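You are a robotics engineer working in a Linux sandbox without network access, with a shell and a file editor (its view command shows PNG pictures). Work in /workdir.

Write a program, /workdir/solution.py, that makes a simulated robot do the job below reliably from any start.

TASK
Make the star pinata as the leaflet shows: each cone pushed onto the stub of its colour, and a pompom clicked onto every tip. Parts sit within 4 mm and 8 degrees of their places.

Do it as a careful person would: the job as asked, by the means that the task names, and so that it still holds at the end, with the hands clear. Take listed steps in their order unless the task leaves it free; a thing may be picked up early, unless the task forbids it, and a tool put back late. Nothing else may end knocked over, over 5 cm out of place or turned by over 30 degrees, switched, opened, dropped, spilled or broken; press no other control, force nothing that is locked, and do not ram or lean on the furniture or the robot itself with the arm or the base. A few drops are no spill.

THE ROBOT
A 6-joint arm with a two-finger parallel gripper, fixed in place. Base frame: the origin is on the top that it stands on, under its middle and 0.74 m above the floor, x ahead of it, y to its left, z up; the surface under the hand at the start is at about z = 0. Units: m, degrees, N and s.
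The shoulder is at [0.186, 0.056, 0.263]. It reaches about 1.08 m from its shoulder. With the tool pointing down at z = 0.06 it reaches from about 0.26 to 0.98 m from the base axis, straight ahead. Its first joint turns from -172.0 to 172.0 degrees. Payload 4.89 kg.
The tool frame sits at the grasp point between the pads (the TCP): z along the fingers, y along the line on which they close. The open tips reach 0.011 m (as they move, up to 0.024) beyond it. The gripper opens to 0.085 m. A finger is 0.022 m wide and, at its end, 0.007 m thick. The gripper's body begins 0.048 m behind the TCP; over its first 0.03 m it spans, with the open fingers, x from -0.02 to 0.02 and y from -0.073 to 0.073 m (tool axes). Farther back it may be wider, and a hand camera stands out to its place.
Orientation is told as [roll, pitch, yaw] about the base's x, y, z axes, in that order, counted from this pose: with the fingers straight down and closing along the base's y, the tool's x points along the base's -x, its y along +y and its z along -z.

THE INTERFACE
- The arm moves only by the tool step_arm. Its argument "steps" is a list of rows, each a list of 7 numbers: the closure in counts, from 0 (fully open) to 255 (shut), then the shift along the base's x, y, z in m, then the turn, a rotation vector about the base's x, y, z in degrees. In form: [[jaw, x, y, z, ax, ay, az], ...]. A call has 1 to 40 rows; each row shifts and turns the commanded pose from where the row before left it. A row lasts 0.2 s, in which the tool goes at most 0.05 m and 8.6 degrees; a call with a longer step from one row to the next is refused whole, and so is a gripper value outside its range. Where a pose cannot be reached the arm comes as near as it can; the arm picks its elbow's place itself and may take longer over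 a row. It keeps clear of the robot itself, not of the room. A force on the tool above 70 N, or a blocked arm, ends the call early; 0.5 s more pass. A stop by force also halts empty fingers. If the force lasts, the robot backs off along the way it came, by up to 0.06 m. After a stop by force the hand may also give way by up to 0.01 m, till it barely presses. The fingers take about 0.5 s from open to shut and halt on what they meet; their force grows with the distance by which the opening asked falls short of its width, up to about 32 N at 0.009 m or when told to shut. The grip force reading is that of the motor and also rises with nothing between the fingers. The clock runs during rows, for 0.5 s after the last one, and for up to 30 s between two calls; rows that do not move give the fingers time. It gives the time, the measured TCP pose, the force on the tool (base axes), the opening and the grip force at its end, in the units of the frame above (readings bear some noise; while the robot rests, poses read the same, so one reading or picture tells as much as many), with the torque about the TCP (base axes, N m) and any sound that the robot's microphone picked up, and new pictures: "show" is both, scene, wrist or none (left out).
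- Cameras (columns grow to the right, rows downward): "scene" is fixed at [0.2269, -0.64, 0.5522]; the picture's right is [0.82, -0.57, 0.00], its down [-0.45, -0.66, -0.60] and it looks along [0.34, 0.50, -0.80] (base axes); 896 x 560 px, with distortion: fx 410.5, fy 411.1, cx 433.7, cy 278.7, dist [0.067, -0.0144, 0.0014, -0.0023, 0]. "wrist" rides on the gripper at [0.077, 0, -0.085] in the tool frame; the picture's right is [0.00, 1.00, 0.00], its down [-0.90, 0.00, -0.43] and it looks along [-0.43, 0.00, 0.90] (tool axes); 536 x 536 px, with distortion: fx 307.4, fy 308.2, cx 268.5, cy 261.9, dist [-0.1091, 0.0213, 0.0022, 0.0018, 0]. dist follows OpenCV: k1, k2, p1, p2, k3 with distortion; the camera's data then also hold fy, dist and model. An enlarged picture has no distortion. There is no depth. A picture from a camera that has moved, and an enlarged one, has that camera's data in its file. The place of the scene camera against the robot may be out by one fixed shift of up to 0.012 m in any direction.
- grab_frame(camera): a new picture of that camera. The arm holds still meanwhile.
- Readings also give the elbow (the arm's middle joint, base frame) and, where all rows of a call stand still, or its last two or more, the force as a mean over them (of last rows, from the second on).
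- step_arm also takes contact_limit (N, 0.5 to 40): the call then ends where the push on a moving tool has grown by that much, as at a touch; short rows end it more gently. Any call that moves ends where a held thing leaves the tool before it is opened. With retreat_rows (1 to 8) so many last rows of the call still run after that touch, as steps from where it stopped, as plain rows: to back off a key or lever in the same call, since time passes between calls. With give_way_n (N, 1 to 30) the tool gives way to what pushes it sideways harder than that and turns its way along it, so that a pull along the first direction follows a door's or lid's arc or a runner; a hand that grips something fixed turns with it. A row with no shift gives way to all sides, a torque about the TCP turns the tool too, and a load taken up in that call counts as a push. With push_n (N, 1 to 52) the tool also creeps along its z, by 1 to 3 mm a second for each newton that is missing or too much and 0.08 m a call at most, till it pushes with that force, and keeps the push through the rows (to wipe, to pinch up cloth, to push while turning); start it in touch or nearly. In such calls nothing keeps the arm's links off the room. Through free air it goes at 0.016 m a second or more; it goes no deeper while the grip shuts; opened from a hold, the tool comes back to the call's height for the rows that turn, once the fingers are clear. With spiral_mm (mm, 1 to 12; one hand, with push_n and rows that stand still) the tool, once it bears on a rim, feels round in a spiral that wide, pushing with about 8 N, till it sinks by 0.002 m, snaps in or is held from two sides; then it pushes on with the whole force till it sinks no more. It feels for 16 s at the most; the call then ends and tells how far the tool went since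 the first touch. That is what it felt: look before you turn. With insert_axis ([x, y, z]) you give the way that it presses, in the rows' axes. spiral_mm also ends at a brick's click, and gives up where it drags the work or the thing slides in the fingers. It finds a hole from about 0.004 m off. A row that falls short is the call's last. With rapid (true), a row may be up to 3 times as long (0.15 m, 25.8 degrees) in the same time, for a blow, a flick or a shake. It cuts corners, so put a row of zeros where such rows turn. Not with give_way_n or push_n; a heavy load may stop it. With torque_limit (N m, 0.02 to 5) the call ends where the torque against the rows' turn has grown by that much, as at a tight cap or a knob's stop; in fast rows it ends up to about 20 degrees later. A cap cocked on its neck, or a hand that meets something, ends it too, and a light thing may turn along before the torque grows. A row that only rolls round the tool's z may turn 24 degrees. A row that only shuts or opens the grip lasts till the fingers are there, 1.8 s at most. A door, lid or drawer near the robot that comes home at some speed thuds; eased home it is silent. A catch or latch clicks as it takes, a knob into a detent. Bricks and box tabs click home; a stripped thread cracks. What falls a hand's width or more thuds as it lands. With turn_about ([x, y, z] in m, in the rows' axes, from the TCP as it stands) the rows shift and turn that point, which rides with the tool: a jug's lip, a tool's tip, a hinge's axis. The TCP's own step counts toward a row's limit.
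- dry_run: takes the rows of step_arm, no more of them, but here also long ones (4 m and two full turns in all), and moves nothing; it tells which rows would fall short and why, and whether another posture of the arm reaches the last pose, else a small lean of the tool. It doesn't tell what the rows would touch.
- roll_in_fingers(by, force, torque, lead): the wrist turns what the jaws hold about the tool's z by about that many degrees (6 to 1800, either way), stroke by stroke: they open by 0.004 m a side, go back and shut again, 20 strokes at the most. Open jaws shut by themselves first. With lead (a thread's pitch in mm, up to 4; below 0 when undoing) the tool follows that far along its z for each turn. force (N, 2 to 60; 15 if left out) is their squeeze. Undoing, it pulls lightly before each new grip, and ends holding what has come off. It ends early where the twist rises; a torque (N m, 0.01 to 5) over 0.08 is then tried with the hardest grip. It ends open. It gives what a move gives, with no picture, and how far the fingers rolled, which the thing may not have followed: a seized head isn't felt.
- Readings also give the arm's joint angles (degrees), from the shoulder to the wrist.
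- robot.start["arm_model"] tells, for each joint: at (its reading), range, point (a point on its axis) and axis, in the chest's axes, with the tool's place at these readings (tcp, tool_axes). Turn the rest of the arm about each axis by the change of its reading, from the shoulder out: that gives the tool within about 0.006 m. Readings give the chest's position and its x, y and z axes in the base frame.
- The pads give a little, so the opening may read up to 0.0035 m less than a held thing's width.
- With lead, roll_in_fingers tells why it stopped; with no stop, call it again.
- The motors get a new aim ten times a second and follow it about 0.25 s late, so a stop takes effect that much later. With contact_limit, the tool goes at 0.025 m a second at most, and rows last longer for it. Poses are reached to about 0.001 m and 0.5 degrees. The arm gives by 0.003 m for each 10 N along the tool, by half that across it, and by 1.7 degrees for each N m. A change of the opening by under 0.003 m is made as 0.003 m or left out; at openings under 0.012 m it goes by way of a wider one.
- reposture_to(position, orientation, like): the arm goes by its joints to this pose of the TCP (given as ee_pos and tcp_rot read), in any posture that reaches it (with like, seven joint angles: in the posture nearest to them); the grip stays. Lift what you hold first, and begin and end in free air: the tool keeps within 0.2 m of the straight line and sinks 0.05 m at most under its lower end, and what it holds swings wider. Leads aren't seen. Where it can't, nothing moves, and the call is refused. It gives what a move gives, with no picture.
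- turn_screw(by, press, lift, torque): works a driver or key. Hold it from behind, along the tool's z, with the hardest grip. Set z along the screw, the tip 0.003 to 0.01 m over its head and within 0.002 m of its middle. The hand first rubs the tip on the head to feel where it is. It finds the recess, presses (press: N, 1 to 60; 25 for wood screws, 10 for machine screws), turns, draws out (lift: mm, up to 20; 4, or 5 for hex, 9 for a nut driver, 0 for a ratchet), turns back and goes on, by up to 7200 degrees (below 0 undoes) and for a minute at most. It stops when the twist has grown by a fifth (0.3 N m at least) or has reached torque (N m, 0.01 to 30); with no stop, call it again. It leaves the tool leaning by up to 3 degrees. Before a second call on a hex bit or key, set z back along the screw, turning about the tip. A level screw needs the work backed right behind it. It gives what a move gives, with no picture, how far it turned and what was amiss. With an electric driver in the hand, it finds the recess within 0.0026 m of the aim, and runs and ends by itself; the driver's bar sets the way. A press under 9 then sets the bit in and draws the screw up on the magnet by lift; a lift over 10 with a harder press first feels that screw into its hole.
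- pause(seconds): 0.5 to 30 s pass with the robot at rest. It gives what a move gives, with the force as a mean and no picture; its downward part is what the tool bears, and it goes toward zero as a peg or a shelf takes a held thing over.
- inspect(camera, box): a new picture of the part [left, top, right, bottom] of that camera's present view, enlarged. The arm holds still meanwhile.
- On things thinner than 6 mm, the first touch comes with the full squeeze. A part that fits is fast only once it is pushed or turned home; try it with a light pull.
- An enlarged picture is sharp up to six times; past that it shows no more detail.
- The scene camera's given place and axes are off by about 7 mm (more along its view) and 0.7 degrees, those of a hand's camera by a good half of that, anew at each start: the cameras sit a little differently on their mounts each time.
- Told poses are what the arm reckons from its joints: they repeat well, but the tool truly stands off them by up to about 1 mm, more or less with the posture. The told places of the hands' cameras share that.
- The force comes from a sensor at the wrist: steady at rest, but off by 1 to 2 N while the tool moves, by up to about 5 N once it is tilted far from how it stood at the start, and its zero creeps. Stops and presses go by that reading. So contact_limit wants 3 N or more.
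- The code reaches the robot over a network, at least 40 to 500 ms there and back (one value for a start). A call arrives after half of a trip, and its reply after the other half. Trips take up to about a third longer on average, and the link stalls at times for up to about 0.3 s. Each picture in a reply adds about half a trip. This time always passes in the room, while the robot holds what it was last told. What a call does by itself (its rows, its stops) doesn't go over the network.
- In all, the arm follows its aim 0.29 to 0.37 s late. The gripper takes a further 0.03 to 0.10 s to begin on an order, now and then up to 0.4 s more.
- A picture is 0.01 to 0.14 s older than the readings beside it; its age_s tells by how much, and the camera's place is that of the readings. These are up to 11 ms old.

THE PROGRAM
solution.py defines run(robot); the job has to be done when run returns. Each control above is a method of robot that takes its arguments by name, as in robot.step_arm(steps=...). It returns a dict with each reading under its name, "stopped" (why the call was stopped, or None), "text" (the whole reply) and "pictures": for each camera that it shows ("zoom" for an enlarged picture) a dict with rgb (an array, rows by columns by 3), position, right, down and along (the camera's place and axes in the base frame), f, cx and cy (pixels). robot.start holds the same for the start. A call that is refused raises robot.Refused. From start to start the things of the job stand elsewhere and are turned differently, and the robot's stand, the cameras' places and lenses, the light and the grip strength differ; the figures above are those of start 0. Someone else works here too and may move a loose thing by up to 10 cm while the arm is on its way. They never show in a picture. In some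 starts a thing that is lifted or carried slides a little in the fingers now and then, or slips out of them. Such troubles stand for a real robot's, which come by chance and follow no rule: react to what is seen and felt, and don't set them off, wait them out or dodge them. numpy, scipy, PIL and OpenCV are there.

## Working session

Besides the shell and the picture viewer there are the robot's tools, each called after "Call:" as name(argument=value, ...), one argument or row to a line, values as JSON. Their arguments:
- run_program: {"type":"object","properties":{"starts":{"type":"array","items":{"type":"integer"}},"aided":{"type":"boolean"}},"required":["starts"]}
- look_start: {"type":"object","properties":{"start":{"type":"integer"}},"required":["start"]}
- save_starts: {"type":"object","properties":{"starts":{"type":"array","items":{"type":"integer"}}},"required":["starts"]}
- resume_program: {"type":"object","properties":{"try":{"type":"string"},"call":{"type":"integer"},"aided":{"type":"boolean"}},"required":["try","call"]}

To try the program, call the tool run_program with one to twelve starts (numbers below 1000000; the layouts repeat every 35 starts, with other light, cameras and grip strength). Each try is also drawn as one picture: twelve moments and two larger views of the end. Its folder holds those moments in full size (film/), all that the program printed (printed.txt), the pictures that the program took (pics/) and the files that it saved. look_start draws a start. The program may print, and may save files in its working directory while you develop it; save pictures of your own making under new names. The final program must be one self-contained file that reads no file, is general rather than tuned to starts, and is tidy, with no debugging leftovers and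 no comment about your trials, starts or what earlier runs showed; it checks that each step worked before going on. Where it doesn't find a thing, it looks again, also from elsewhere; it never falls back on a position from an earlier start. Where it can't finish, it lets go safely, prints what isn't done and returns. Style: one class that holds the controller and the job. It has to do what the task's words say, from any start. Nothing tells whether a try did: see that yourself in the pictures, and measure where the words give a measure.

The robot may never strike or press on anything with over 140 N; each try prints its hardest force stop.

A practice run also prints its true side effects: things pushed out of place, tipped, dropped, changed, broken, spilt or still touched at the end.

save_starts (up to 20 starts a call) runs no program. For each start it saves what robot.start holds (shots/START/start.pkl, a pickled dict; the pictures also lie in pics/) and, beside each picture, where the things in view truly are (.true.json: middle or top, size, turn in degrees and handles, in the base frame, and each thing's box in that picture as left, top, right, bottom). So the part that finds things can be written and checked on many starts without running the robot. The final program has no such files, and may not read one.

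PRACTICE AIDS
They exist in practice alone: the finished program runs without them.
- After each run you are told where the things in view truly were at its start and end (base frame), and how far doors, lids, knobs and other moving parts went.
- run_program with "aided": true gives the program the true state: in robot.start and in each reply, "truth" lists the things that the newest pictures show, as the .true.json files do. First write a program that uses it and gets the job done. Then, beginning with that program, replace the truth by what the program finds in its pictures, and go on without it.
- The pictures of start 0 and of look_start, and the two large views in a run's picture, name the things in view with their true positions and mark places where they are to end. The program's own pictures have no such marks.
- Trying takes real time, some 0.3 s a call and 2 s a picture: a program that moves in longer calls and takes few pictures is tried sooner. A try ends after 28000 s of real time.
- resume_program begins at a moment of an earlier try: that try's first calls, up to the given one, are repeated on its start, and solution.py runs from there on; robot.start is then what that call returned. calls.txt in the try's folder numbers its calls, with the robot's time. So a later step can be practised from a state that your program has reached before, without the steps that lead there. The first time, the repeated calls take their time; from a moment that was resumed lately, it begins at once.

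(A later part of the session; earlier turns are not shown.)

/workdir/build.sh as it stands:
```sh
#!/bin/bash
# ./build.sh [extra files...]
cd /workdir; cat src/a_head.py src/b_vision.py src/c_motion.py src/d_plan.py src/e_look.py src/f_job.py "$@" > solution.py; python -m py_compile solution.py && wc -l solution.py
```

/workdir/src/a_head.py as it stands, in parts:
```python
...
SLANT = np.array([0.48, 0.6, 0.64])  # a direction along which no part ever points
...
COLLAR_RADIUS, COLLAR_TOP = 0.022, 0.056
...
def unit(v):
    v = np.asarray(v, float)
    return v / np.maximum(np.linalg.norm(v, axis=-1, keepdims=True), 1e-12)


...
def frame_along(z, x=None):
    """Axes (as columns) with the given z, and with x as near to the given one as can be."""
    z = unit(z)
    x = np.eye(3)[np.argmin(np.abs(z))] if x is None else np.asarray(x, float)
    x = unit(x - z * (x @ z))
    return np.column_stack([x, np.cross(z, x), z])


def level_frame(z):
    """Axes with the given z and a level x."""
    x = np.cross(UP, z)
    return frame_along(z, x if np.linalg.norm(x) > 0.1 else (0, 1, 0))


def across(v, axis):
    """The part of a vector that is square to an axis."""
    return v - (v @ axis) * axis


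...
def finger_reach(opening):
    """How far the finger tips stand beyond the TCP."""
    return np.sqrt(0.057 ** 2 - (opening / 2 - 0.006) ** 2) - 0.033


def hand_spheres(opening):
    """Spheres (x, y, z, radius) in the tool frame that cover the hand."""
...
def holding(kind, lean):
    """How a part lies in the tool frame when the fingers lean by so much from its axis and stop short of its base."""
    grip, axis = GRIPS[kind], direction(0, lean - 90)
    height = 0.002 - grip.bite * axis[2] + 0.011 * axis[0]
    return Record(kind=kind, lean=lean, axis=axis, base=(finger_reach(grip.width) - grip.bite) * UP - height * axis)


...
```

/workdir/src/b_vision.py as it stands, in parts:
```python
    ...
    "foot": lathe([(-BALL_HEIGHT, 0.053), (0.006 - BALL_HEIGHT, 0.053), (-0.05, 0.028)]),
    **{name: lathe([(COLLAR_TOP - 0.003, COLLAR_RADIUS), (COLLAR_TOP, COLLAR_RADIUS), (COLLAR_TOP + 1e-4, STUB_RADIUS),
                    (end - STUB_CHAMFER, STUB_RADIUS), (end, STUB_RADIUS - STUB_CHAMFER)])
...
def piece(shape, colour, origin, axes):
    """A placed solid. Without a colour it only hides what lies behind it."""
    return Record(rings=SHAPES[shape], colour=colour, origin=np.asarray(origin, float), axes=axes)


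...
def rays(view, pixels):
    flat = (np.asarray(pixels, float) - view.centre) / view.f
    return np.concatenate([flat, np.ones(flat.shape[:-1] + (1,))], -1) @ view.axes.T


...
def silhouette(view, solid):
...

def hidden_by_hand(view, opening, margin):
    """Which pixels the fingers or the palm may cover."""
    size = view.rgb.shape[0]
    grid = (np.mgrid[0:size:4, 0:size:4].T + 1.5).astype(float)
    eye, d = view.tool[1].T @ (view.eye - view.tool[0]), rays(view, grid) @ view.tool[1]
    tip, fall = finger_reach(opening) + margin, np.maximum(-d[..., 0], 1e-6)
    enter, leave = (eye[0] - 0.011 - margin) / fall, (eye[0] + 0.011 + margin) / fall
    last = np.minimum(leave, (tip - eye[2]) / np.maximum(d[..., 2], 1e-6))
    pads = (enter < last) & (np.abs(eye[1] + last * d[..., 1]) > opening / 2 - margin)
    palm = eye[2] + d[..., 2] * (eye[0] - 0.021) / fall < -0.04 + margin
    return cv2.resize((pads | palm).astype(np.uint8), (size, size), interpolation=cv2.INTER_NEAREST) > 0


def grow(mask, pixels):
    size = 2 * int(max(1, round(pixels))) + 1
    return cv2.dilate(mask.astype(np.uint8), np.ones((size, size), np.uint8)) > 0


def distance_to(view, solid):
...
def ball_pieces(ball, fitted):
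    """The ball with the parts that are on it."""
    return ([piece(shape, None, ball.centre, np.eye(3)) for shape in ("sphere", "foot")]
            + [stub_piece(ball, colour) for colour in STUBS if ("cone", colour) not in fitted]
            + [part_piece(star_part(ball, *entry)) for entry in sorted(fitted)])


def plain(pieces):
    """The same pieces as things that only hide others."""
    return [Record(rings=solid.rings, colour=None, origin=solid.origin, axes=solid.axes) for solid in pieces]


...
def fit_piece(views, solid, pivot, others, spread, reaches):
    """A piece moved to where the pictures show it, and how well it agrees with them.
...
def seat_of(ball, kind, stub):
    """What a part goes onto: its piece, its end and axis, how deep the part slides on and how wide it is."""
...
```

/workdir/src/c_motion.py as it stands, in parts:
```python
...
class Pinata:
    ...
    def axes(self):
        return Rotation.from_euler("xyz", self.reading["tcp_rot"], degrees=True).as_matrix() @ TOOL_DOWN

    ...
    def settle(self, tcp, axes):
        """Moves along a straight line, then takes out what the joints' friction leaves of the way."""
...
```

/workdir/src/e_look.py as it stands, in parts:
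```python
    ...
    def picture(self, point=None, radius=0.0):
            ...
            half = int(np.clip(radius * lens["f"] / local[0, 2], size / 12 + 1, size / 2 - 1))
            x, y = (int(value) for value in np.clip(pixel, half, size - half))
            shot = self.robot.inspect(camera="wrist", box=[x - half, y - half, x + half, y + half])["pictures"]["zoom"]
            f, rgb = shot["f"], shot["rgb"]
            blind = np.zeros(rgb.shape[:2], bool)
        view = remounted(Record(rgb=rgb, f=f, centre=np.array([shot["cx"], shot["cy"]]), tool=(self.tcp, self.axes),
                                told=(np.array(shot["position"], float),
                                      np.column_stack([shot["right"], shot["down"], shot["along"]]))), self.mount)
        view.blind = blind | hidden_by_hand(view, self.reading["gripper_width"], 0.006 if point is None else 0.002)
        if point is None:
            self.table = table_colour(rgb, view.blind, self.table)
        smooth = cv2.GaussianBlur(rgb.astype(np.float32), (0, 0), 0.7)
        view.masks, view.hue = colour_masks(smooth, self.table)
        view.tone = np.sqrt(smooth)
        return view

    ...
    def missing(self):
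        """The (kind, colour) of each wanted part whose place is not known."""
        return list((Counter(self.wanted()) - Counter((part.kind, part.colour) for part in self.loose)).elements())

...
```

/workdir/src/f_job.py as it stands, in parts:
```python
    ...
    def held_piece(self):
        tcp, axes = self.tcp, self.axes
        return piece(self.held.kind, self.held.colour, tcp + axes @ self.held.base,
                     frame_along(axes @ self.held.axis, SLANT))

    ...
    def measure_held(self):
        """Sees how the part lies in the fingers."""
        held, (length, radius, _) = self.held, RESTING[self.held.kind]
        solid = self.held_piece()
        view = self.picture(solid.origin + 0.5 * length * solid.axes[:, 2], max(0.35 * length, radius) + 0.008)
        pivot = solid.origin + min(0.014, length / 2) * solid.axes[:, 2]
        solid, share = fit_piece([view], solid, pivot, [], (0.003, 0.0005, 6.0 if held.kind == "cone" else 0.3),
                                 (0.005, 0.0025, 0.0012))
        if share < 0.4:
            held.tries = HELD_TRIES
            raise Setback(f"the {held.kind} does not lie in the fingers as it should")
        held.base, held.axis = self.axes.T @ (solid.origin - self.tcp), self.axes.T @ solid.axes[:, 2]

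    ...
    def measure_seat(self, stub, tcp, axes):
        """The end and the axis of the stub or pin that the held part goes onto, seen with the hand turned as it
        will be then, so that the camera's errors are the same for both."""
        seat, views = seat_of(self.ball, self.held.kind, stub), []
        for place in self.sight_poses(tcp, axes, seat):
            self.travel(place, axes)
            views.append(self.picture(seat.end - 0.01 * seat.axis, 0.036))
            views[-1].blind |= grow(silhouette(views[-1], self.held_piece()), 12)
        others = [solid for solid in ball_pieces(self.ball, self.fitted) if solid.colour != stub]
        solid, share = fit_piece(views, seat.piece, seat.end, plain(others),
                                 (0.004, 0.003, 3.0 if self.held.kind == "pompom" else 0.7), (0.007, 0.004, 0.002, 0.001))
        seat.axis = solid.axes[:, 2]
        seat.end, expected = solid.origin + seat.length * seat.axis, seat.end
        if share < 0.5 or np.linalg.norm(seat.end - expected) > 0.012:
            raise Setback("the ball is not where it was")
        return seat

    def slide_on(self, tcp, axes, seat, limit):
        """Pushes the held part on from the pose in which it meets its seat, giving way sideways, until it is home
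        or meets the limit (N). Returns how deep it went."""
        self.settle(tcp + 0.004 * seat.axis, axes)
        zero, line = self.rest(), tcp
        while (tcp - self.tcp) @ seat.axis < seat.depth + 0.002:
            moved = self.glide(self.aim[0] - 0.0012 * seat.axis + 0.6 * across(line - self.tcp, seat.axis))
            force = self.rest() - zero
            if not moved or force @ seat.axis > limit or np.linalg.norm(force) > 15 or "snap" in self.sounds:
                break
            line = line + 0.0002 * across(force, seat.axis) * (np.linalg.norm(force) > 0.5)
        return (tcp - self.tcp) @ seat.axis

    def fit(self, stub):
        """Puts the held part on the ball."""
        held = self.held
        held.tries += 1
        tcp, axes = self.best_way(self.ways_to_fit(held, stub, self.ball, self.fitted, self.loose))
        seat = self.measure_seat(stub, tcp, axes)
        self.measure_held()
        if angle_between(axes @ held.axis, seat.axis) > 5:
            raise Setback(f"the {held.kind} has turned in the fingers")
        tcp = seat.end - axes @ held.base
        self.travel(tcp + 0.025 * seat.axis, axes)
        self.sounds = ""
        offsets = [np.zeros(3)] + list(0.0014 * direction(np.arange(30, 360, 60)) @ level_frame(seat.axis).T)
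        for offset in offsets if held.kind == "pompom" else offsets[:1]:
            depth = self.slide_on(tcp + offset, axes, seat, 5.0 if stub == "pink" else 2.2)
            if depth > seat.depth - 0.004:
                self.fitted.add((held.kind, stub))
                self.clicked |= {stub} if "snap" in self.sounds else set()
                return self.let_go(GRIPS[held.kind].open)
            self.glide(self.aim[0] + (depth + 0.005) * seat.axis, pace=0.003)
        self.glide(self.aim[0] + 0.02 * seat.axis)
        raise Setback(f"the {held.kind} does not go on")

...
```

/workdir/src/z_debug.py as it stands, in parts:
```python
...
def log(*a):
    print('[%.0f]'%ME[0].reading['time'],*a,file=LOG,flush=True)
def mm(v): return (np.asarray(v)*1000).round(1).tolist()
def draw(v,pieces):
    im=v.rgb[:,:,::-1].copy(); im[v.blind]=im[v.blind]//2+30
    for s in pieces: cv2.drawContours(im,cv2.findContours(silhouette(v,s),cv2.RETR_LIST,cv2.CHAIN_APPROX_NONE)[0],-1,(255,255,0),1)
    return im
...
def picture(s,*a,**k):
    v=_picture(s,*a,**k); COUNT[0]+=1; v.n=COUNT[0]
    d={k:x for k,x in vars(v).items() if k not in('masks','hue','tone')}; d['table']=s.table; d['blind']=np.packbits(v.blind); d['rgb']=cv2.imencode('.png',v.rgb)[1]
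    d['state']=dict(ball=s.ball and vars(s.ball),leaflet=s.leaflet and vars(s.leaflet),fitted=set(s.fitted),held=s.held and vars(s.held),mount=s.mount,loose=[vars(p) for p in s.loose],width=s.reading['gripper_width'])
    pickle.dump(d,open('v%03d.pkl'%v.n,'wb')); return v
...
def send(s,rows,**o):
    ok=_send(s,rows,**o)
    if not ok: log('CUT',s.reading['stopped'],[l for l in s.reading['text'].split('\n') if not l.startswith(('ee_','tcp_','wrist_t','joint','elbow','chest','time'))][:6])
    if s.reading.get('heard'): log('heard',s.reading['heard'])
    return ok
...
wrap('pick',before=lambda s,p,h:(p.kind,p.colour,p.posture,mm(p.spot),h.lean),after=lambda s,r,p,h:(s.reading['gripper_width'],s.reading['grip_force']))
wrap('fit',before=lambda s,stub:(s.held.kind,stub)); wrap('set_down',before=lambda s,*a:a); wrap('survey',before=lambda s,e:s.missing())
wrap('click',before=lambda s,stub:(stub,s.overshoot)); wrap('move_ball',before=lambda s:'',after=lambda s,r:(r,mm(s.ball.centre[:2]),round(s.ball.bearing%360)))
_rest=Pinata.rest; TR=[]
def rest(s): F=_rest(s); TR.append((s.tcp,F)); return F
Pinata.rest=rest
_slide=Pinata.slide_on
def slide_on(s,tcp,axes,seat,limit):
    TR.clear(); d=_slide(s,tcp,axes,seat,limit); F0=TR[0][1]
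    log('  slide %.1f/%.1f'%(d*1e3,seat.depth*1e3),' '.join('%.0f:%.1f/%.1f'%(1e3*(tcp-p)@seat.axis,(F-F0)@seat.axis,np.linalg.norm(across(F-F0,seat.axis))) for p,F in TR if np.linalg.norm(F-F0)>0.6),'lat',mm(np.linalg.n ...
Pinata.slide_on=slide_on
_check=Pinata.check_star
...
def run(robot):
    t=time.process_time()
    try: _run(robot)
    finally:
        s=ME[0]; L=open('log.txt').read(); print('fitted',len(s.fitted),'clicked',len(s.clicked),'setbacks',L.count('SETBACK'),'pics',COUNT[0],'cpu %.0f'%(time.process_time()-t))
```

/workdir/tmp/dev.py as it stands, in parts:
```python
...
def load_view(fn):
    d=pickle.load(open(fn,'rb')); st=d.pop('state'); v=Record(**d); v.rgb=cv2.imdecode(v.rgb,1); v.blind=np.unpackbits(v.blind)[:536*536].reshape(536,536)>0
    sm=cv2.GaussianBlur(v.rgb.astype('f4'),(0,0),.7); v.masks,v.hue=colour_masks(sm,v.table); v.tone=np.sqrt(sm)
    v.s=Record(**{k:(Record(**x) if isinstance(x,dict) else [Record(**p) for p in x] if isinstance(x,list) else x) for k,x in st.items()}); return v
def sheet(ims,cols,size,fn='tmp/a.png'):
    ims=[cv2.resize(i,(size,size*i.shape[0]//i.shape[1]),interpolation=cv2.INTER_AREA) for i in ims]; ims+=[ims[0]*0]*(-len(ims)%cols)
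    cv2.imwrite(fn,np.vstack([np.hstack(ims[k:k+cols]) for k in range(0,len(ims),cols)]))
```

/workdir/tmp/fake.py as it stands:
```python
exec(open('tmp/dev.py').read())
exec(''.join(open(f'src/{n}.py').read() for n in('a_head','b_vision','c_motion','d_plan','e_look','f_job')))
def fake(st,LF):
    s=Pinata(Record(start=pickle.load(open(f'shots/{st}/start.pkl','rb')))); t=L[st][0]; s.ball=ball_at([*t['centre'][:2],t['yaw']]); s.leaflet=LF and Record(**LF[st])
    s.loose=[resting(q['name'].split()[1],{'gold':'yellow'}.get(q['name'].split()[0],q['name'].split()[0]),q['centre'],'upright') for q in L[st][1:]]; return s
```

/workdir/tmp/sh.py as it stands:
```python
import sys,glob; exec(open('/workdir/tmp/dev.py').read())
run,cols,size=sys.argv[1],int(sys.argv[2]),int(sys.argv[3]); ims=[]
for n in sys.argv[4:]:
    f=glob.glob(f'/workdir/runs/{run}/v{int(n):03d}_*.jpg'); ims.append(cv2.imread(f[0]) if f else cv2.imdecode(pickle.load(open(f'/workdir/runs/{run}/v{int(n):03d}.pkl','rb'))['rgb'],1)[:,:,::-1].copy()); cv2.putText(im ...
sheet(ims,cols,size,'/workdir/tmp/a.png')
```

View /workdir/tmp/a.png

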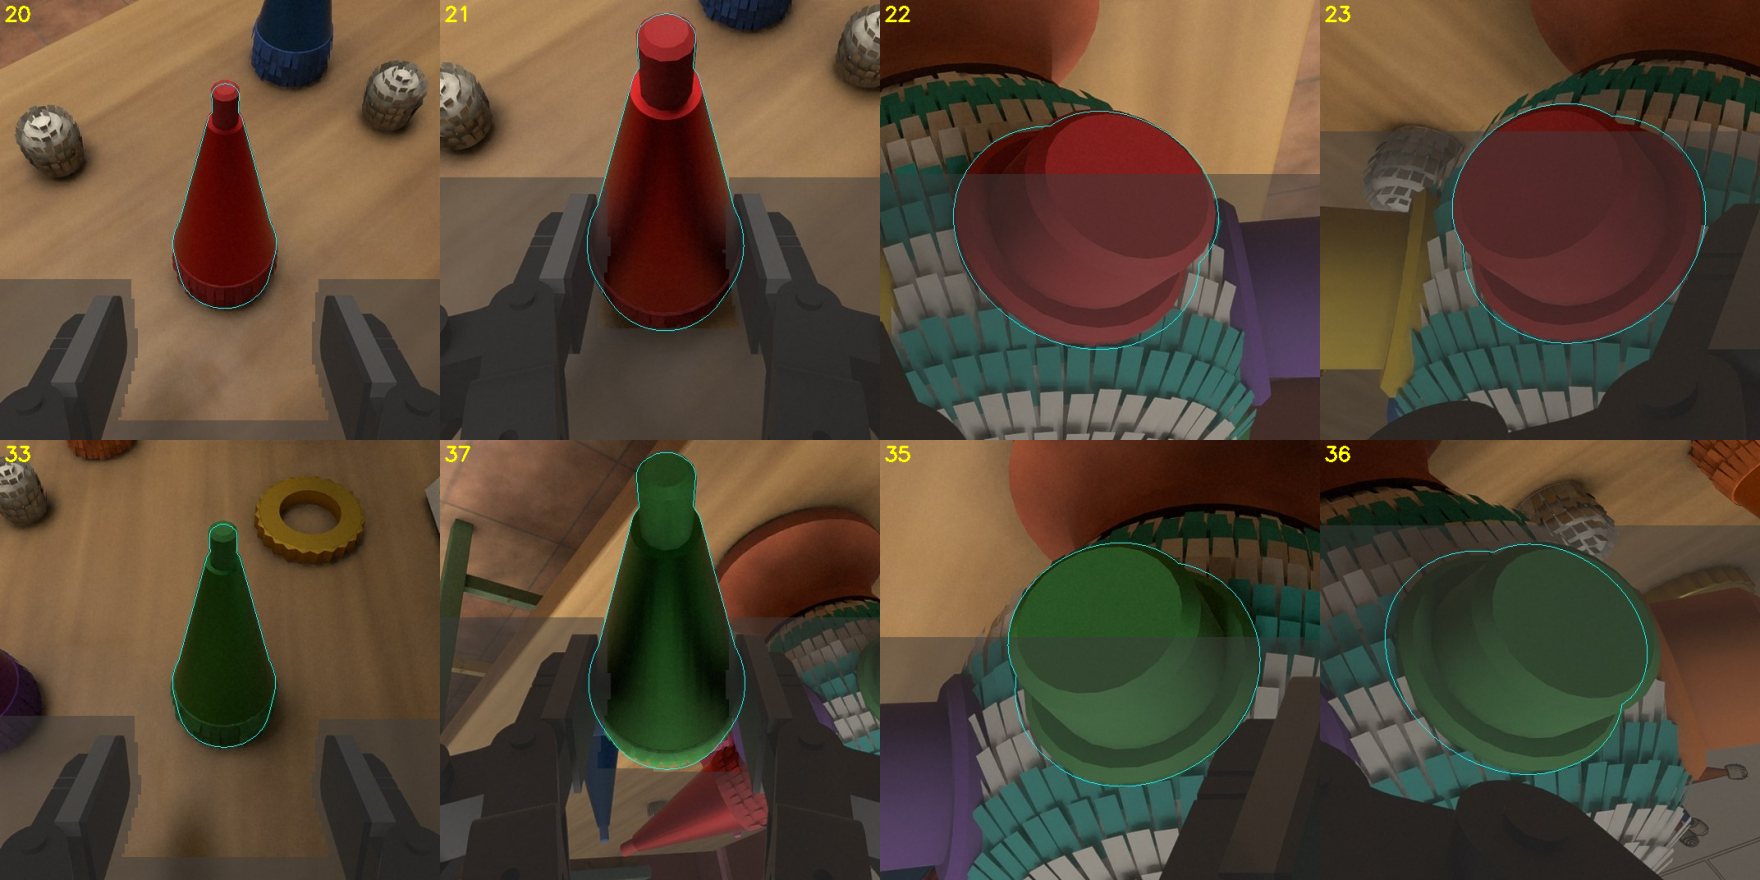

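```bash
cd /workdir; python - <<'EOF'
s=open('/workdir/src/b_vision.py').read()
a=s.index('def hidden_by_hand'); b=s.index('def grow(')
s=s[:a]+'''def hidden_by_hand(view, opening, margin):
    """Which pixels the fingers or the palm may cover."""
    size, tip = view.rgb.shape[0], finger_reach(opening)
    grid = (np.mgrid[0:size:4, 0:size:4].T + 1.5).astype(float)
    eye, lines = view.tool[1].T @ (view.eye - view.tool[0]), unit(rays(view, grid)) @ view.tool[1]
    spheres = hand_spheres(opening)
    spheres = spheres[(spheres[:, 2] < tip - 0.04) & (spheres[:, 2] > -0.09)]
    middles = spheres[:, :3] - eye
    hidden = ((middles ** 2).sum(1) - np.maximum(lines @ middles.T, 0) ** 2 < (spheres[:, 3] + margin) ** 2).any(-1)
    half = np.array([0.011, 0.0055, 0.019]) + margin
    for side in (-1, 1):
        middle = np.array([0, side * (opening / 2 + 0.0055), tip - 0.019]) - eye
        walls = np.array([middle - half, middle + half])[:, None, None] / (lines + 1e-9)
        hidden |= walls.min(0).max(-1) < walls.max(0).min(-1)
    return cv2.resize(hidden.astype(np.uint8), (size, size), interpolation=cv2.INTER_NEAREST) > 0


'''+s[b:]
open('/workdir/src/b_vision.py','w').write(s)
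EOF
sed -i 's/0.006 if point is None else 0.002)/0.004 if point is None else 0.0015)/' src/e_look.py
cat > tmp/t.py <<'EOF'
exec(open('tmp/fake.py').read()); ims=[]
def get(n):
    v=load_view(f'runs/021_start21/v{n:03d}.pkl'); v.blind=hidden_by_hand(v,v.s.width,0.0015); return v
for stub,ns in(('red',(22,23)),('red',(27,28)),('green',(35,36)),('green',(40,41)),('green',(45,46))):
    V=[get(n) for n in ns]; S=V[0].s; seat=seat_of(S.ball,'cone',stub)
    for v in V: v.blind|=grow(silhouette(v,piece('cone',None,v.tool[0]+v.tool[1]@S.held.base,frame_along(v.tool[1]@S.held.axis,SLANT))),12)
    r,sh=fit_piece(V,seat.piece,seat.end,plain([p for p in ball_pieces(S.ball,S.fitted) if p.colour!=stub]),(0.004,0.003,0.7),(0.007,0.004,0.002,0.001))
    print(stub,((r.origin+seat.length*r.axes[:,2]-seat.end)*1000).round(1),round(sh,2),'held',(S.held.base*1000).round(1),S.held.axis.round(3)); ims+=[draw(v,[r]) for v in V]
v=get(21); w=get(17); w.blind=hidden_by_hand(w,w.s.width,0.004); h=holding('cone',52); print(h.base*1000,h.axis)
sheet(ims[:2]+ims[4:8]+[draw(v,[]),draw(w,[])],4,400)
EOF
python tmp/t.py
```

```text
red [ 0.1 -0.8  0.5] 0.78 held [-14.3  -0.5  21.6] [ 0.803  0.002 -0.596]
red [-0.1 -1.1  0.6] 0.91 held [-13.6   0.7  22.1] [ 0.807  0.003 -0.59 ]
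green [-1.  -0.5  0.4] 0.85 held [-13.9  -0.3  21.2] [ 0.801 -0.001 -0.598]
green [-1.1  0.3  0.9] 0.88 held [-13.4  -0.4  21.6] [ 0.801 -0.    -0.599]
green [-1.2 -0.3  0.5] 0.85 held [-13.4  -0.6  21.4] [ 0.802  0.    -0.597]
[-13.5006   0.      22.1727] [ 0.788   0.     -0.6157]
```

View /workdir/tmp/a.png

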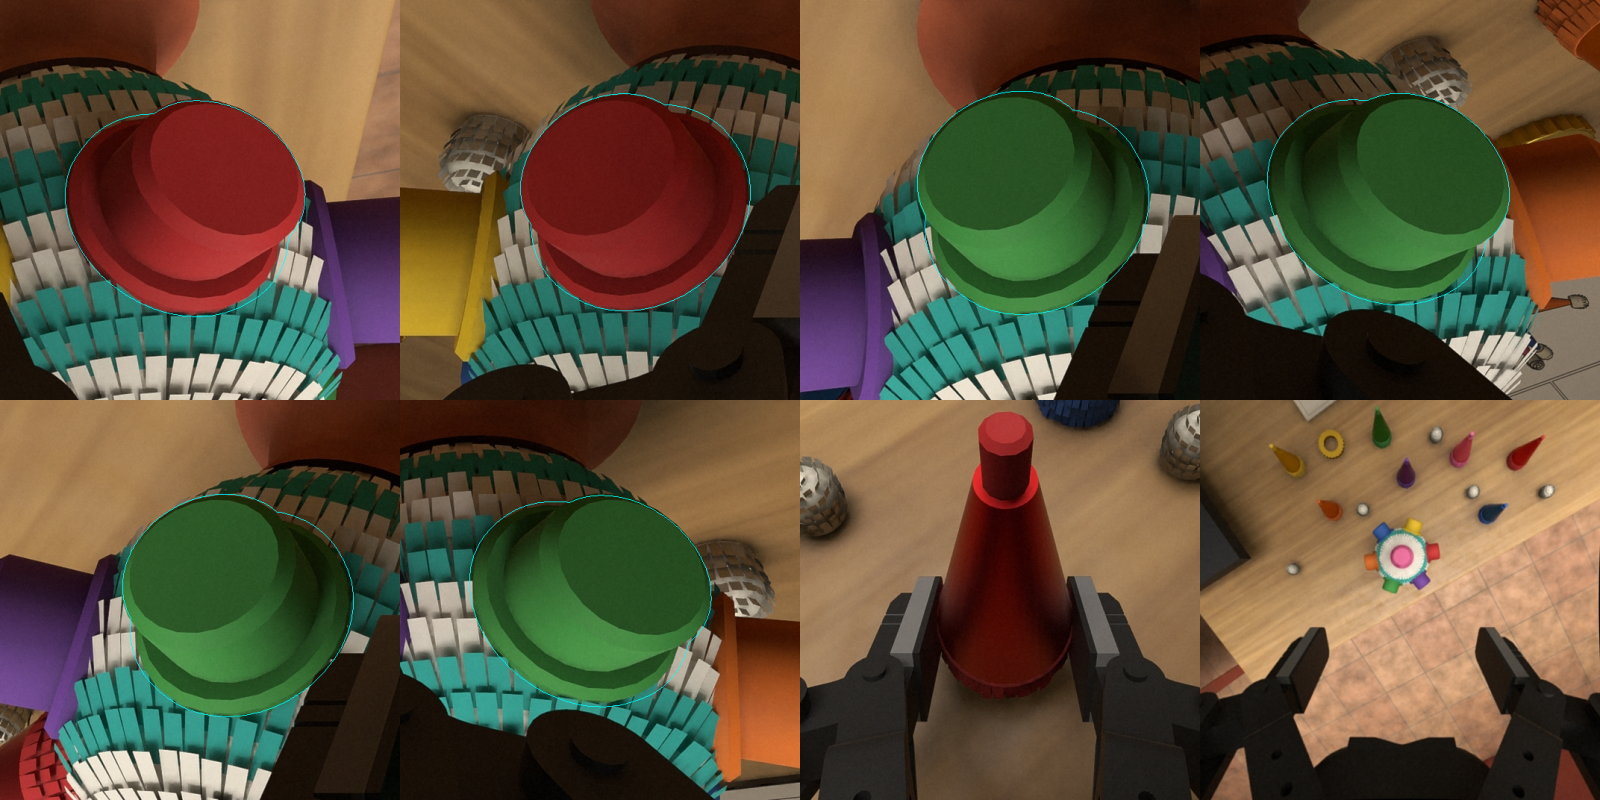

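```bash
cd /workdir; grep -n -B2 STRUCK runs/021_start21/log.txt | cut -c1-150; grep slide runs/021_start21/log.txt | cut -c1-140 | tail -6; python - <<'EOF'
s=open('/workdir/src/b_vision.py').read()
s=s.replace('(COLLAR_TOP - 0.003, COLLAR_RADIUS)','(COLLAR_TOP - 0.0015, COLLAR_RADIUS)')
open('/workdir/src/b_vision.py','w').write(s)
s=open('/workdir/src/e_look.py').read()
s=s.replace('''        view.blind = blind | hidden_by_hand(view, self.reading["gripper_width"], 0.004 if point is None else 0.0015)
''','''        view.hand = blind | hidden_by_hand(view, self.reading["gripper_width"], 0.004 if point is None else 0.0015)
        view.blind = view.hand | (grow(silhouette(view, self.held_piece()), 0.02 * f) if self.held else False)
''')
open('/workdir/src/e_look.py','w').write(s)
s=open('/workdir/src/f_job.py').read()
s=s.replace('''            views[-1].blind |= grow(silhouette(views[-1], self.held_piece()), 12)
''','')
s=s.replace('''        pivot = solid.origin + min(0.014''','''        view.blind, pivot = view.hand, solid.origin + min(0.014''')
a=s.index('    def slide_on'); b=s.index('    def fit(self')
s=s[:a]+'''    def slide_on(self, tcp, axes, seat, limit):
        """Pushes the held part on from the pose in which it meets its seat, with no more than about the limit (N),
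        and gives way to the side where it rubs. Returns how deep it went."""
        self.settle(tcp + 0.004 * seat.axis, axes)
        zero, line, depth, blocked, push = self.rest(), tcp, -0.004, 0, 0.0
        while depth < seat.depth + 0.002 and blocked < 5 and "snap" not in self.sounds:
            stride = -0.0004 if push > limit else 0.001 if depth < 0.004 or push > 1 else 0.0018
            shift = 0.6 * across(line - self.tcp, seat.axis) - stride * seat.axis
            if not self.send([np.append(shift, np.zeros(3))] + 3 * [np.zeros(6)]):
                break
            force = np.array(self.reading["wrist_force"]) - zero
            depth, push, rub = (tcp - self.tcp) @ seat.axis, force @ seat.axis, across(force, seat.axis)
            line = line + unit(rub) * np.clip(0.0004 * (np.linalg.norm(rub) - 0.5), 0.0, 0.0007)
            if push > limit:
                blocked += 5 if depth > seat.depth - 0.002 else 1
        return depth

'''+s[b:]
open('/workdir/src/f_job.py','w').write(s)
s=open('/workdir/src/z_debug.py').read()
s=s.replace("if k not in('masks','hue','tone')","if k not in('masks','hue','tone','hand')")
s=s.replace('''    if s.reading.get('heard')''','''    TR.append((s.tcp,np.array(s.reading['wrist_force'])))
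    if s.reading.get('heard')''')
s=s.replace('''def rest(s): F=_rest(s); TR.append((s.tcp,F)); return F''','''def rest(s): F=_rest(s); TR[:]=[(s.tcp,F)]; return F''')
a=s.index("    log('  slide"); b=s.index('Pinata.slide_on=')
s=s[:a]+'''    A=level_frame(seat.axis); log('  slide %.1f/%.1f'%(d*1e3,seat.depth*1e3),'end(h,v)',mm((s.tcp-tcp)@A[:,:2]),' '.join('%.0f(%.1f,%.1f):%.1f(%.1f,%.1f)'%(*(1e3*(p-tcp)@A*(1,1,-1))[[2,0,1]],*((F-F0)@A)[[2,0,1]]) for p,F in TR if np.linalg.norm(F-F0)>1.0)); return d
'''+s[b:]
s=s.replace("before=lambda s,e:s.missing()","before=lambda s,e:s.missing()[:3]")
s=s.replace('''    t=time.process_time()
''','''    t=time.process_time(); open('t0.txt','w').write(str(time.time()))
''')
open('/workdir/src/z_debug.py','w').write(s)
EOF
./build.sh src/z_debug.py
```

```text
53-[408] SETBACK the cone does not go on ['advance:1451', 'fetch:1469', 'g:1534', 'fit:1321']
54-[416] look_at_ball -> (58, [441.8, -380.7], 339.1, 14)
55:[416] STRUCK OFF {('cone', 'red')}
[442]   slide -1.2/20.0 -1:2.4/0.9 lat 0.5
[485]   slide 2.2/20.0 -2:0.2/0.6 2:2.2/1.7 2:3.0/2.0 lat 0.5
[938]   slide -0.8/20.0 -1:1.8/1.4 -1:3.6/2.7 lat 0.8
[976]   slide 1.8/20.0 -3:0.9/0.4 -2:0.9/0.8 -1:0.6/0.5 1:0.8/0.3 1:2.1/0.9 2:3.6/0.8 lat 0.7
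[1017]   slide 3.0/20.0 2:1.2/0.8 2:2.2/1.0 3:4.9/2.2 lat 0.9
[1092]   slide 1.8/20.0 -2:0.3/0.6 2:0.6/0.2 2:3.4/1.7 lat 0.6
1581 solution.py
```

Call:
run_program(
  starts=[21],
)

```text
start 21: the program ran to its end; ended at 1648 s after 1011 calls; force stops 0; side effects: none; picture: runs/022_start21/film.png
truly, at the start (base frame, m): pinata ball middle [0.441, -0.381, 0.092], turned -21.0 degrees; red cone middle [0.778, -0.323, 0.05], turned -110.0 degrees; yellow cone middle [0.33, -0.077, 0.05], turned 149.0 degrees; blue cone middle [0.668, -0.397, 0.05], turned 4.0 degrees; orange cone middle [0.352, -0.204, 0.05], turned -135.0 degrees; green cone middle [0.536, -0.126, 0.05], turned -64.0 degrees; purple cone middle [0.54, -0.228, 0.05], turned -107.0 degrees; pink cone middle [0.668, -0.251, 0.05], turned -105.0 degrees; gold rosette middle [0.428, -0.08, 0.005], turned -102.0 degrees; white pompom middle [0.192, -0.27, 0.013], turned -114.0 degrees; white pompom middle [0.416, -0.239, 0.013], turned -171.0 degrees; white pompom middle [0.658, -0.335, 0.013], turned 168.0 degrees; white pompom middle [0.883, -0.174, 0.013], turned -119.0 degrees; white pompom middle [0.805, -0.42, 0.013], turned 57.0 degrees; white pompom middle [0.641, -0.188, 0.013], turned 79.0 degrees; white pompom middle [0.945, -0.074, 0.013], turned -18.0 degrees
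truly, at the end (base frame, m): pinata ball middle [0.546, -0.356, 0.092], turned -22.0 degrees; red cone middle [0.643, -0.395, 0.117], turned 53.0 degrees; yellow cone middle [0.629, -0.291, 0.117], turned 40.0 degrees; blue cone middle [0.531, -0.252, 0.117], turned -117.0 degrees; orange cone middle [0.449, -0.315, 0.117], turned 11.0 degrees; green cone middle [0.463, -0.42, 0.118], turned -49.0 degrees; purple cone middle [0.559, -0.46, 0.117], turned -52.0 degrees; pink cone middle [0.546, -0.356, 0.213], turned -124.0 degrees; gold rosette middle [0.546, -0.355, 0.159], turned -122.0 degrees; white pompom middle [0.192, -0.27, 0.013], turned -114.0 degrees; white pompom middle [0.546, -0.356, 0.266], turned -170.0 degrees; white pompom middle [0.658, -0.335, 0.013], turned 168.0 degrees; white pompom middle [0.883, -0.174, 0.013], turned -119.0 degrees; white pompom middle [0.805, -0.42, 0.013], turned 57.0 degrees; white pompom middle [0.641, -0.188, 0.013], turned 79.0 degrees; white pompom middle [0.945, -0.074, 0.013], turned -18.0 degrees
Not finished, as the arm was stopped on its way. Not done: cone on pink, pompom on pink, pompom on green, pompom on purple, pompom on red, pompom on yellow, pompom on blue, pompom on orange
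fitted 8 clicked 0 setbacks 13 pics 221 cpu 101
```

```bash
cd /workdir; grep -v -e refit -e 'pick ->' runs/022_start21/log.txt | cut -c1-330 | head -70
```

```text
[1] survey [('cone', 'purple'), ('cone', 'green'), ('cone', 'red')]
[39] look_at_ball -> (9, [438.5, -382.0], 339.2, 15)
[69] SETBACK the pictures of the ball disagree ['advance:1442', 'g:1543', 'explore:1129', 'calibrate:1148']
[71] survey []
[99] SETBACK the leaflet is not to be seen ['make:1484', 'advance:1442', 'g:1543', 'explore:1121']
[101] survey []
[150] look_at_ball -> (31, [428.8, -336.8], 338.1, 17)
[182] explore -> ([-2.2, 0.6, -3.4], array([0.4 , 0.14, 0.38]), 'leaflet', array([ 0.622, -0.001]), 2, 17, [])
[188] look_at_ball -> (40, [426.8, -333.7], 337.9, 17)
[188] move_ball 
[210] move_ball -> (True, [546.8, -353.7], 338)
[214] look_at_ball -> (43, [545.8, -354.4], 337.9, 15)
[219] pick ('cone', 'red', 'upright', [778.2, -323.6], 52)
[235]   fit_piece red [46] shift [0.6, 0.2, 0.1] tilt 1.1 share 1.00
[235] fit ('cone', 'red')
[248]   fit_piece red [47, 48] shift [0.2, -0.5, 0.6] tilt 0.0 share 0.87
[250]   fit_piece red [49] shift [0.0, -0.9, -0.7] tilt 0.2 share 1.00
[291]   slide 20.8/20.0 end(h,v) [-0.1, 1.3] 2(-0.1,0.1):2.5(0.4,1.5) 3(-0.3,0.5):2.3(0.1,0.9) 4(0.0,0.7):-0.6(-1.2,2.7) 14(-0.1,1.5):1.4(0.2,-1.7) 21(-0.1,1.3):3.4(0.2,-0.4)
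[299] look_at_ball -> (51, [546.1, -353.9], 338.2, 14)
[303] pick ('cone', 'green', 'upright', [537.0, -125.2], 52)
[319]   fit_piece green [54] shift [0.2, -0.8, 0.1] tilt 1.1 share 0.98
[319] fit ('cone', 'green')
[329]   fit_piece green [55, 56] shift [-1.0, -0.8, 1.1] tilt 0.2 share 0.83
[330]   fit_piece green [57] shift [-0.5, 0.4, -0.2] tilt 0.1 share 0.95
[370]   slide 20.4/20.0 end(h,v) [0.6, 2.2] 1(0.5,0.2):0.5(-0.2,0.9) 2(0.3,0.8):2.9(-0.3,1.3) 2(-0.3,0.4):0.6(0.8,0.4) 3(0.3,0.9):0.2(0.3,1.2) 4(0.1,0.9):2.2(1.3,2.1) 20(0.6,2.2):3.6(-0.0,-0.1)
[378] look_at_ball -> (59, [546.5, -354.1], 338.4, 13)
[382] pick ('cone', 'purple', 'upright', [541.3, -227.7], 52)
[392]   fit_piece purple [62] shift [0.2, -0.5, 0.2] tilt 1.0 share 0.89
[392] fit ('cone', 'purple')
[403]   fit_piece purple [63, 64] shift [-0.5, -0.9, 0.6] tilt 0.2 share 0.83
[404]   fit_piece purple [65] shift [-0.2, -0.3, -0.3] tilt 0.2 share 1.00
[448]   slide 20.4/20.0 end(h,v) [-0.2, 1.0] 2(-0.4,-0.4):1.2(0.8,0.2) 3(0.3,0.3):2.8(0.5,1.3) 3(0.4,0.3):3.0(0.3,1.3) 3(0.3,0.3):2.9(0.4,1.6) 8(0.5,0.8):1.3(-0.5,-0.1) 14(0.4,0.5):1.6(-2.5,1.1) 20(-0.2,1.0):3.3(-0.0,-1.7)
[456] look_at_ball -> (67, [546.1, -354.1], 338.3, 12)
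[461] pick ('cone', 'orange', 'upright', [352.9, -203.5], 52)
[480]   fit_piece orange [70] shift [-0.2, -1.2, 0.2] tilt 1.5 share 1.00
[480] fit ('cone', 'orange')
[491]   fit_piece orange [71, 72] shift [-0.5, 0.1, 0.6] tilt 0.1 share 0.86
[492]   fit_piece orange [73] shift [-0.2, -0.5, 0.3] tilt 0.2 share 0.97
[534]   slide 20.3/20.0 end(h,v) [-0.2, 1.4] 2(-0.3,0.4):3.2(-0.4,1.5) 2(-0.4,0.5):3.2(-0.7,1.3) 2(-0.4,0.4):1.1(-1.0,1.7) 2(-0.3,0.2):3.6(-0.3,1.8) 2(-0.4,0.6):2.4(-0.1,0.3) 3(-1.1,1.6):1.4(1.4,-0.8) 20(-0.2,1.4):3.0(0.4,0.8)
[544] look_at_ball -> (75, [546.0, -354.2], 338.1, 11)
[549] pick ('cone', 'yellow', 'upright', [330.8, -76.4], 52)
[559]   fit_piece yellow [78] shift [0.7, -0.1, 0.1] tilt 1.0 share 0.95
[559] fit ('cone', 'yellow')
[569]   fit_piece yellow [79, 80] shift [0.8, 0.0, 0.7] tilt 0.2 share 0.84
[570]   fit_piece yellow [81] shift [0.5, -0.0, -0.8] tilt 0.1 share 0.97
[597]   slide 3.0/20.0 end(h,v) [-0.1, 0.6] 2(-0.0,0.0):2.2(0.6,0.6) 2(0.2,-0.0):3.8(-0.1,0.5) 3(0.1,0.0):3.4(-0.3,0.9) 3(0.1,0.0):3.1(-0.2,1.0) 3(-0.1,0.5):2.4(1.5,-0.6) 3(-0.1,0.6):2.5(1.5,-0.2)
[600] SETBACK the cone does not go on ['advance:1459', 'fetch:1477', 'g:1543', 'fit:1329']
[606] look_at_ball -> (83, [546.0, -353.5], 338.1, 10)
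[606] fit ('cone', 'yellow')
[615]   fit_piece yellow [84, 85] shift [0.4, -0.9, 0.4] tilt 0.1 share 0.82
[616]   fit_piece yellow [86] shift [0.1, 0.1, -0.3] tilt 1.0 share 1.00
[652]   slide 20.3/20.0 end(h,v) [0.4, 1.6] 1(-0.1,-0.4):-1.0(0.3,0.3) 3(-0.1,0.6):2.2(-0.0,1.0) 3(-0.1,0.6):1.3(0.2,1.2) 4(0.3,0.9):0.1(-1.4,1.8) 5(0.3,0.9):1.0(-1.9,2.7) 6(-0.3,1.0):-0.5(2.0,1.6) 8(-0.6,1.2):0.6(2.3,1.0) 10(0.5,1.6):0.1(-1.5,0.1) 12(0.1,2.2):0.2(0.7,-2.2) 13(0.1,2.0):1.0(-0.1,-1.2) 20(0.3,1.5):2.2(1.6,-0.2) 20
[660] look_at_ball -> (88, [546.3, -354.1], 338.0, 10)
[664] pick ('cone', 'blue', 'upright', [668.4, -398.0], 52)
[680]   fit_piece blue [91] shift [0.8, -0.0, 0.1] tilt 1.1 share 0.92
[680] fit ('cone', 'blue')
[690]   fit_piece blue [92, 93] shift [-0.5, 0.3, 0.9] tilt 0.1 share 0.81
[692]   fit_piece blue [94] shift [1.0, 0.3, -0.4] tilt 0.0 share 0.97
[733]   slide 21.6/20.0 end(h,v) [-1.5, 1.5] 3(-0.1,0.5):0.9(-0.4,0.4) 3(-0.2,0.4):2.4(-0.3,3.4) 3(-0.1,0.3):0.8(-0.0,3.1) 3(-0.4,0.6):3.6(0.4,1.1) 4(-0.1,1.2):0.3(-0.9,0.4) 4(-0.2,1.5):0.6(-2.3,0.5) 6(-1.3,1.5):0.4(1.4,-0.2) 8(-0.2,1.7):-0.2(-1.0,-0.9) 10(-0.6,1.7):-0.8(-0.4,-2.7) 11(-0.9,1.9):0.9(-0.4,-0.9) 20(-1.2,0.8):0.7(0.
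[742] look_at_ball -> (96, [546.6, -355.2], 337.6, 9)
[747] pick ('rosette', 'yellow', 'upright', [428.0, -78.6], 0)
[763]   fit_piece yellow [99] shift [0.5, -0.4, 0.6] tilt 0.1 share 0.67
[763] fit ('rosette', 'pink')
[772]   fit_piece pink [100, 101] shift [-0.4, -0.5, 0.5] tilt 0.3 share 0.83
[773]   fit_piece yellow [102] shift [-0.1, -0.1, 0.3] tilt 0.1 share 0.56
[816]   slide 28.3/29.0 end(h,v) [0.0, -0.6] 4(0.7,-0.2):0.6(-0.4,0.7) 26(0.0,0.7):1.5(-1.1,-2.0) 28(-0.1,-0.6):3.9(1.4,1.5) 28(0.0,-0.6):5.6(1.1,-0.7)
[824] look_at_ball -> (104, [547.0, -355.5], 337.6, 8)
[828] pick ('cone', 'pink', 'upright', [668.5, -250.8], 52)
[842]   fit_piece pink [107] shift [0.7, -0.0, 0.1] tilt 1.6 share 0.94
[842] fit ('cone', 'pink')
```

```bash
cd /workdir; grep -v -e refit -e 'pick ->' runs/022_start21/log.txt | cut -c1-200 | tail -n +71 | head -42; python tmp/sh.py 022_start21 4 440 102 104 112 114 115 116 117 118
```

```text
[852]   fit_piece pink [108, 109] shift [0.3, 0.1, 0.4] tilt 0.3 share 0.52
[853]   fit_piece pink [110] shift [0.4, -0.0, 0.2] tilt 0.2 share 0.90
[891]   slide 20.7/20.0 end(h,v) [-0.5, -1.2] 2(0.1,0.1):2.5(-0.0,-0.3) 2(-0.1,-0.3):3.4(-0.9,-1.3) 3(-0.1,-0.3):4.7(-0.6,-1.2) 5(-0.1,-0.4):0.6(-0.8,-2.2) 21(-0.6,-1.4):3.0(0.2,0.2) 21(-0.5,-1.2):5.2
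[900] look_at_ball -> (112, [546.7, -355.4], 337.7, 7)
[904] pick ('pompom', 'white', 'upright', [415.7, -238.0], 42)
[920]   fit_piece white [115] shift [-1.2, 2.7, 0.3] tilt 0.0 share 0.57
[920] fit ('pompom', 'pink')
[929]   fit_piece pink [116, 117] shift [0.0, 0.1, 1.2] tilt 0.9 share 0.62
[930]   fit_piece white [118] shift [0.0, 0.4, 0.2] tilt 0.0 share 0.53
[959]   slide 1.2/11.0 end(h,v) [0.4, 0.5] 1(0.2,0.5):2.7(0.1,0.1) 1(0.2,0.4):5.2(0.1,0.1) 1(0.2,0.4):4.9(-0.2,0.2) 1(0.2,-0.5):7.4(0.7,1.1) 1(-0.1,0.3):5.0(-0.3,0.6) 1(-0.2,0.4):4.9(-0.4,0.4) 1(-0.1,
[986]   slide 1.1/11.0 end(h,v) [0.1, 0.4] 1(-0.3,-0.0):2.4(0.0,0.2) 1(-0.2,-0.1):4.5(0.2,0.3) 1(0.0,0.1):6.9(-0.1,0.0) 1(0.0,0.1):6.8(0.2,0.0) 1(0.0,-0.0):4.7(0.3,0.2) 1(0.1,-0.1):6.5(0.2,0.2) 1(0.1,
[1013]   slide 10.5/11.0 end(h,v) [0.4, 0.2] -1(0.1,0.1):1.0(0.2,0.6) 0(0.3,-0.0):1.0(0.8,0.4) 1(0.2,0.0):1.4(-0.1,0.1) 2(0.4,0.1):2.9(0.4,0.1) 3(-0.6,0.4):1.0(0.2,-0.4) 4(0.5,0.2):1.2(0.3,-0.4) 5(0.5
[1020] look_at_ball -> (120, [546.8, -355.1], 337.6, 6)
[1020] STRUCK OFF {('cone', 'pink')}
[1020] survey [('cone', 'pink')]
[1085] SETBACK there is no free way for the arm ['g:1543', 'survey:1107', 'go_and_look:1059', 'travel:922']
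[1106] look_at_ball -> (133, [547.0, -355.4], 337.7, 6)
[1106] survey [('cone', 'pink')]
[1166] SETBACK there is no free way for the arm ['g:1543', 'survey:1107', 'go_and_look:1059', 'travel:922']
[1178] look_at_ball -> (145, [546.9, -355.1], 337.7, 6)
[1178] survey [('cone', 'pink')]
[1236] SETBACK there is no free way for the arm ['g:1543', 'survey:1107', 'go_and_look:1059', 'travel:922']
[1250] look_at_ball -> (157, [546.8, -355.1], 337.7, 6)
[1250] survey [('cone', 'pink')]
[1285] CUT None ['wrist_force: [-0.4, 0.5, -1.0]', 'gripper_width: 0.0404', 'grip_force: 0.1', "out of reach, approached as far as the arm can: row 4 (row 4: the arm would meet the robot's body; short
[1285] SETBACK the arm was stopped on its way ['g:1543', 'survey:1107', 'go_and_look:1059', 'travel:938']
[1292] look_at_ball -> (165, [546.5, -354.9], 337.7, 6)
[1292] survey [('cone', 'pink')]
[1341] SETBACK there is no free way for the arm ['g:1543', 'survey:1107', 'go_and_look:1059', 'travel:922']
[1358] look_at_ball -> (175, [546.2, -355.0], 337.6, 6)
[1358] survey [('cone', 'pink')]
[1402] SETBACK there is no free way for the arm ['g:1543', 'survey:1107', 'go_and_look:1059', 'travel:922']
[1420] look_at_ball -> (185, [546.7, -355.0], 337.7, 6)
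[1420] survey [('cone', 'pink')]
[1503] SETBACK there is no free way for the arm ['g:1543', 'survey:1107', 'go_and_look:1059', 'travel:922']
[1523] look_at_ball -> (198, [546.9, -355.1], 337.7, 7)
[1523] survey [('cone', 'pink')]
[1566] CUT None ['wrist_force: [0.2, -0.5, -0.6]', 'gripper_width: 0.0404', 'grip_force: 0.0', "out of reach, approached as far as the arm can: row 27 (row 27: the arm would meet the robot's body; sho
[1566] SETBACK the arm was stopped on its way ['g:1543', 'survey:1107', 'go_and_look:1059', 'travel:938']
[1571] look_at_ball -> (207, [546.6, -354.8], 337.6, 7)
[1571] survey [('cone', 'pink')]
[1607] CUT None ['wrist_force: [0.4, -0.2, -0.8]', 'gripper_width: 0.0404', 'grip_force: 0.0', "out of reach, approached as far as the arm can: row 10 (row 10: the arm would meet the robot's body; sho
```

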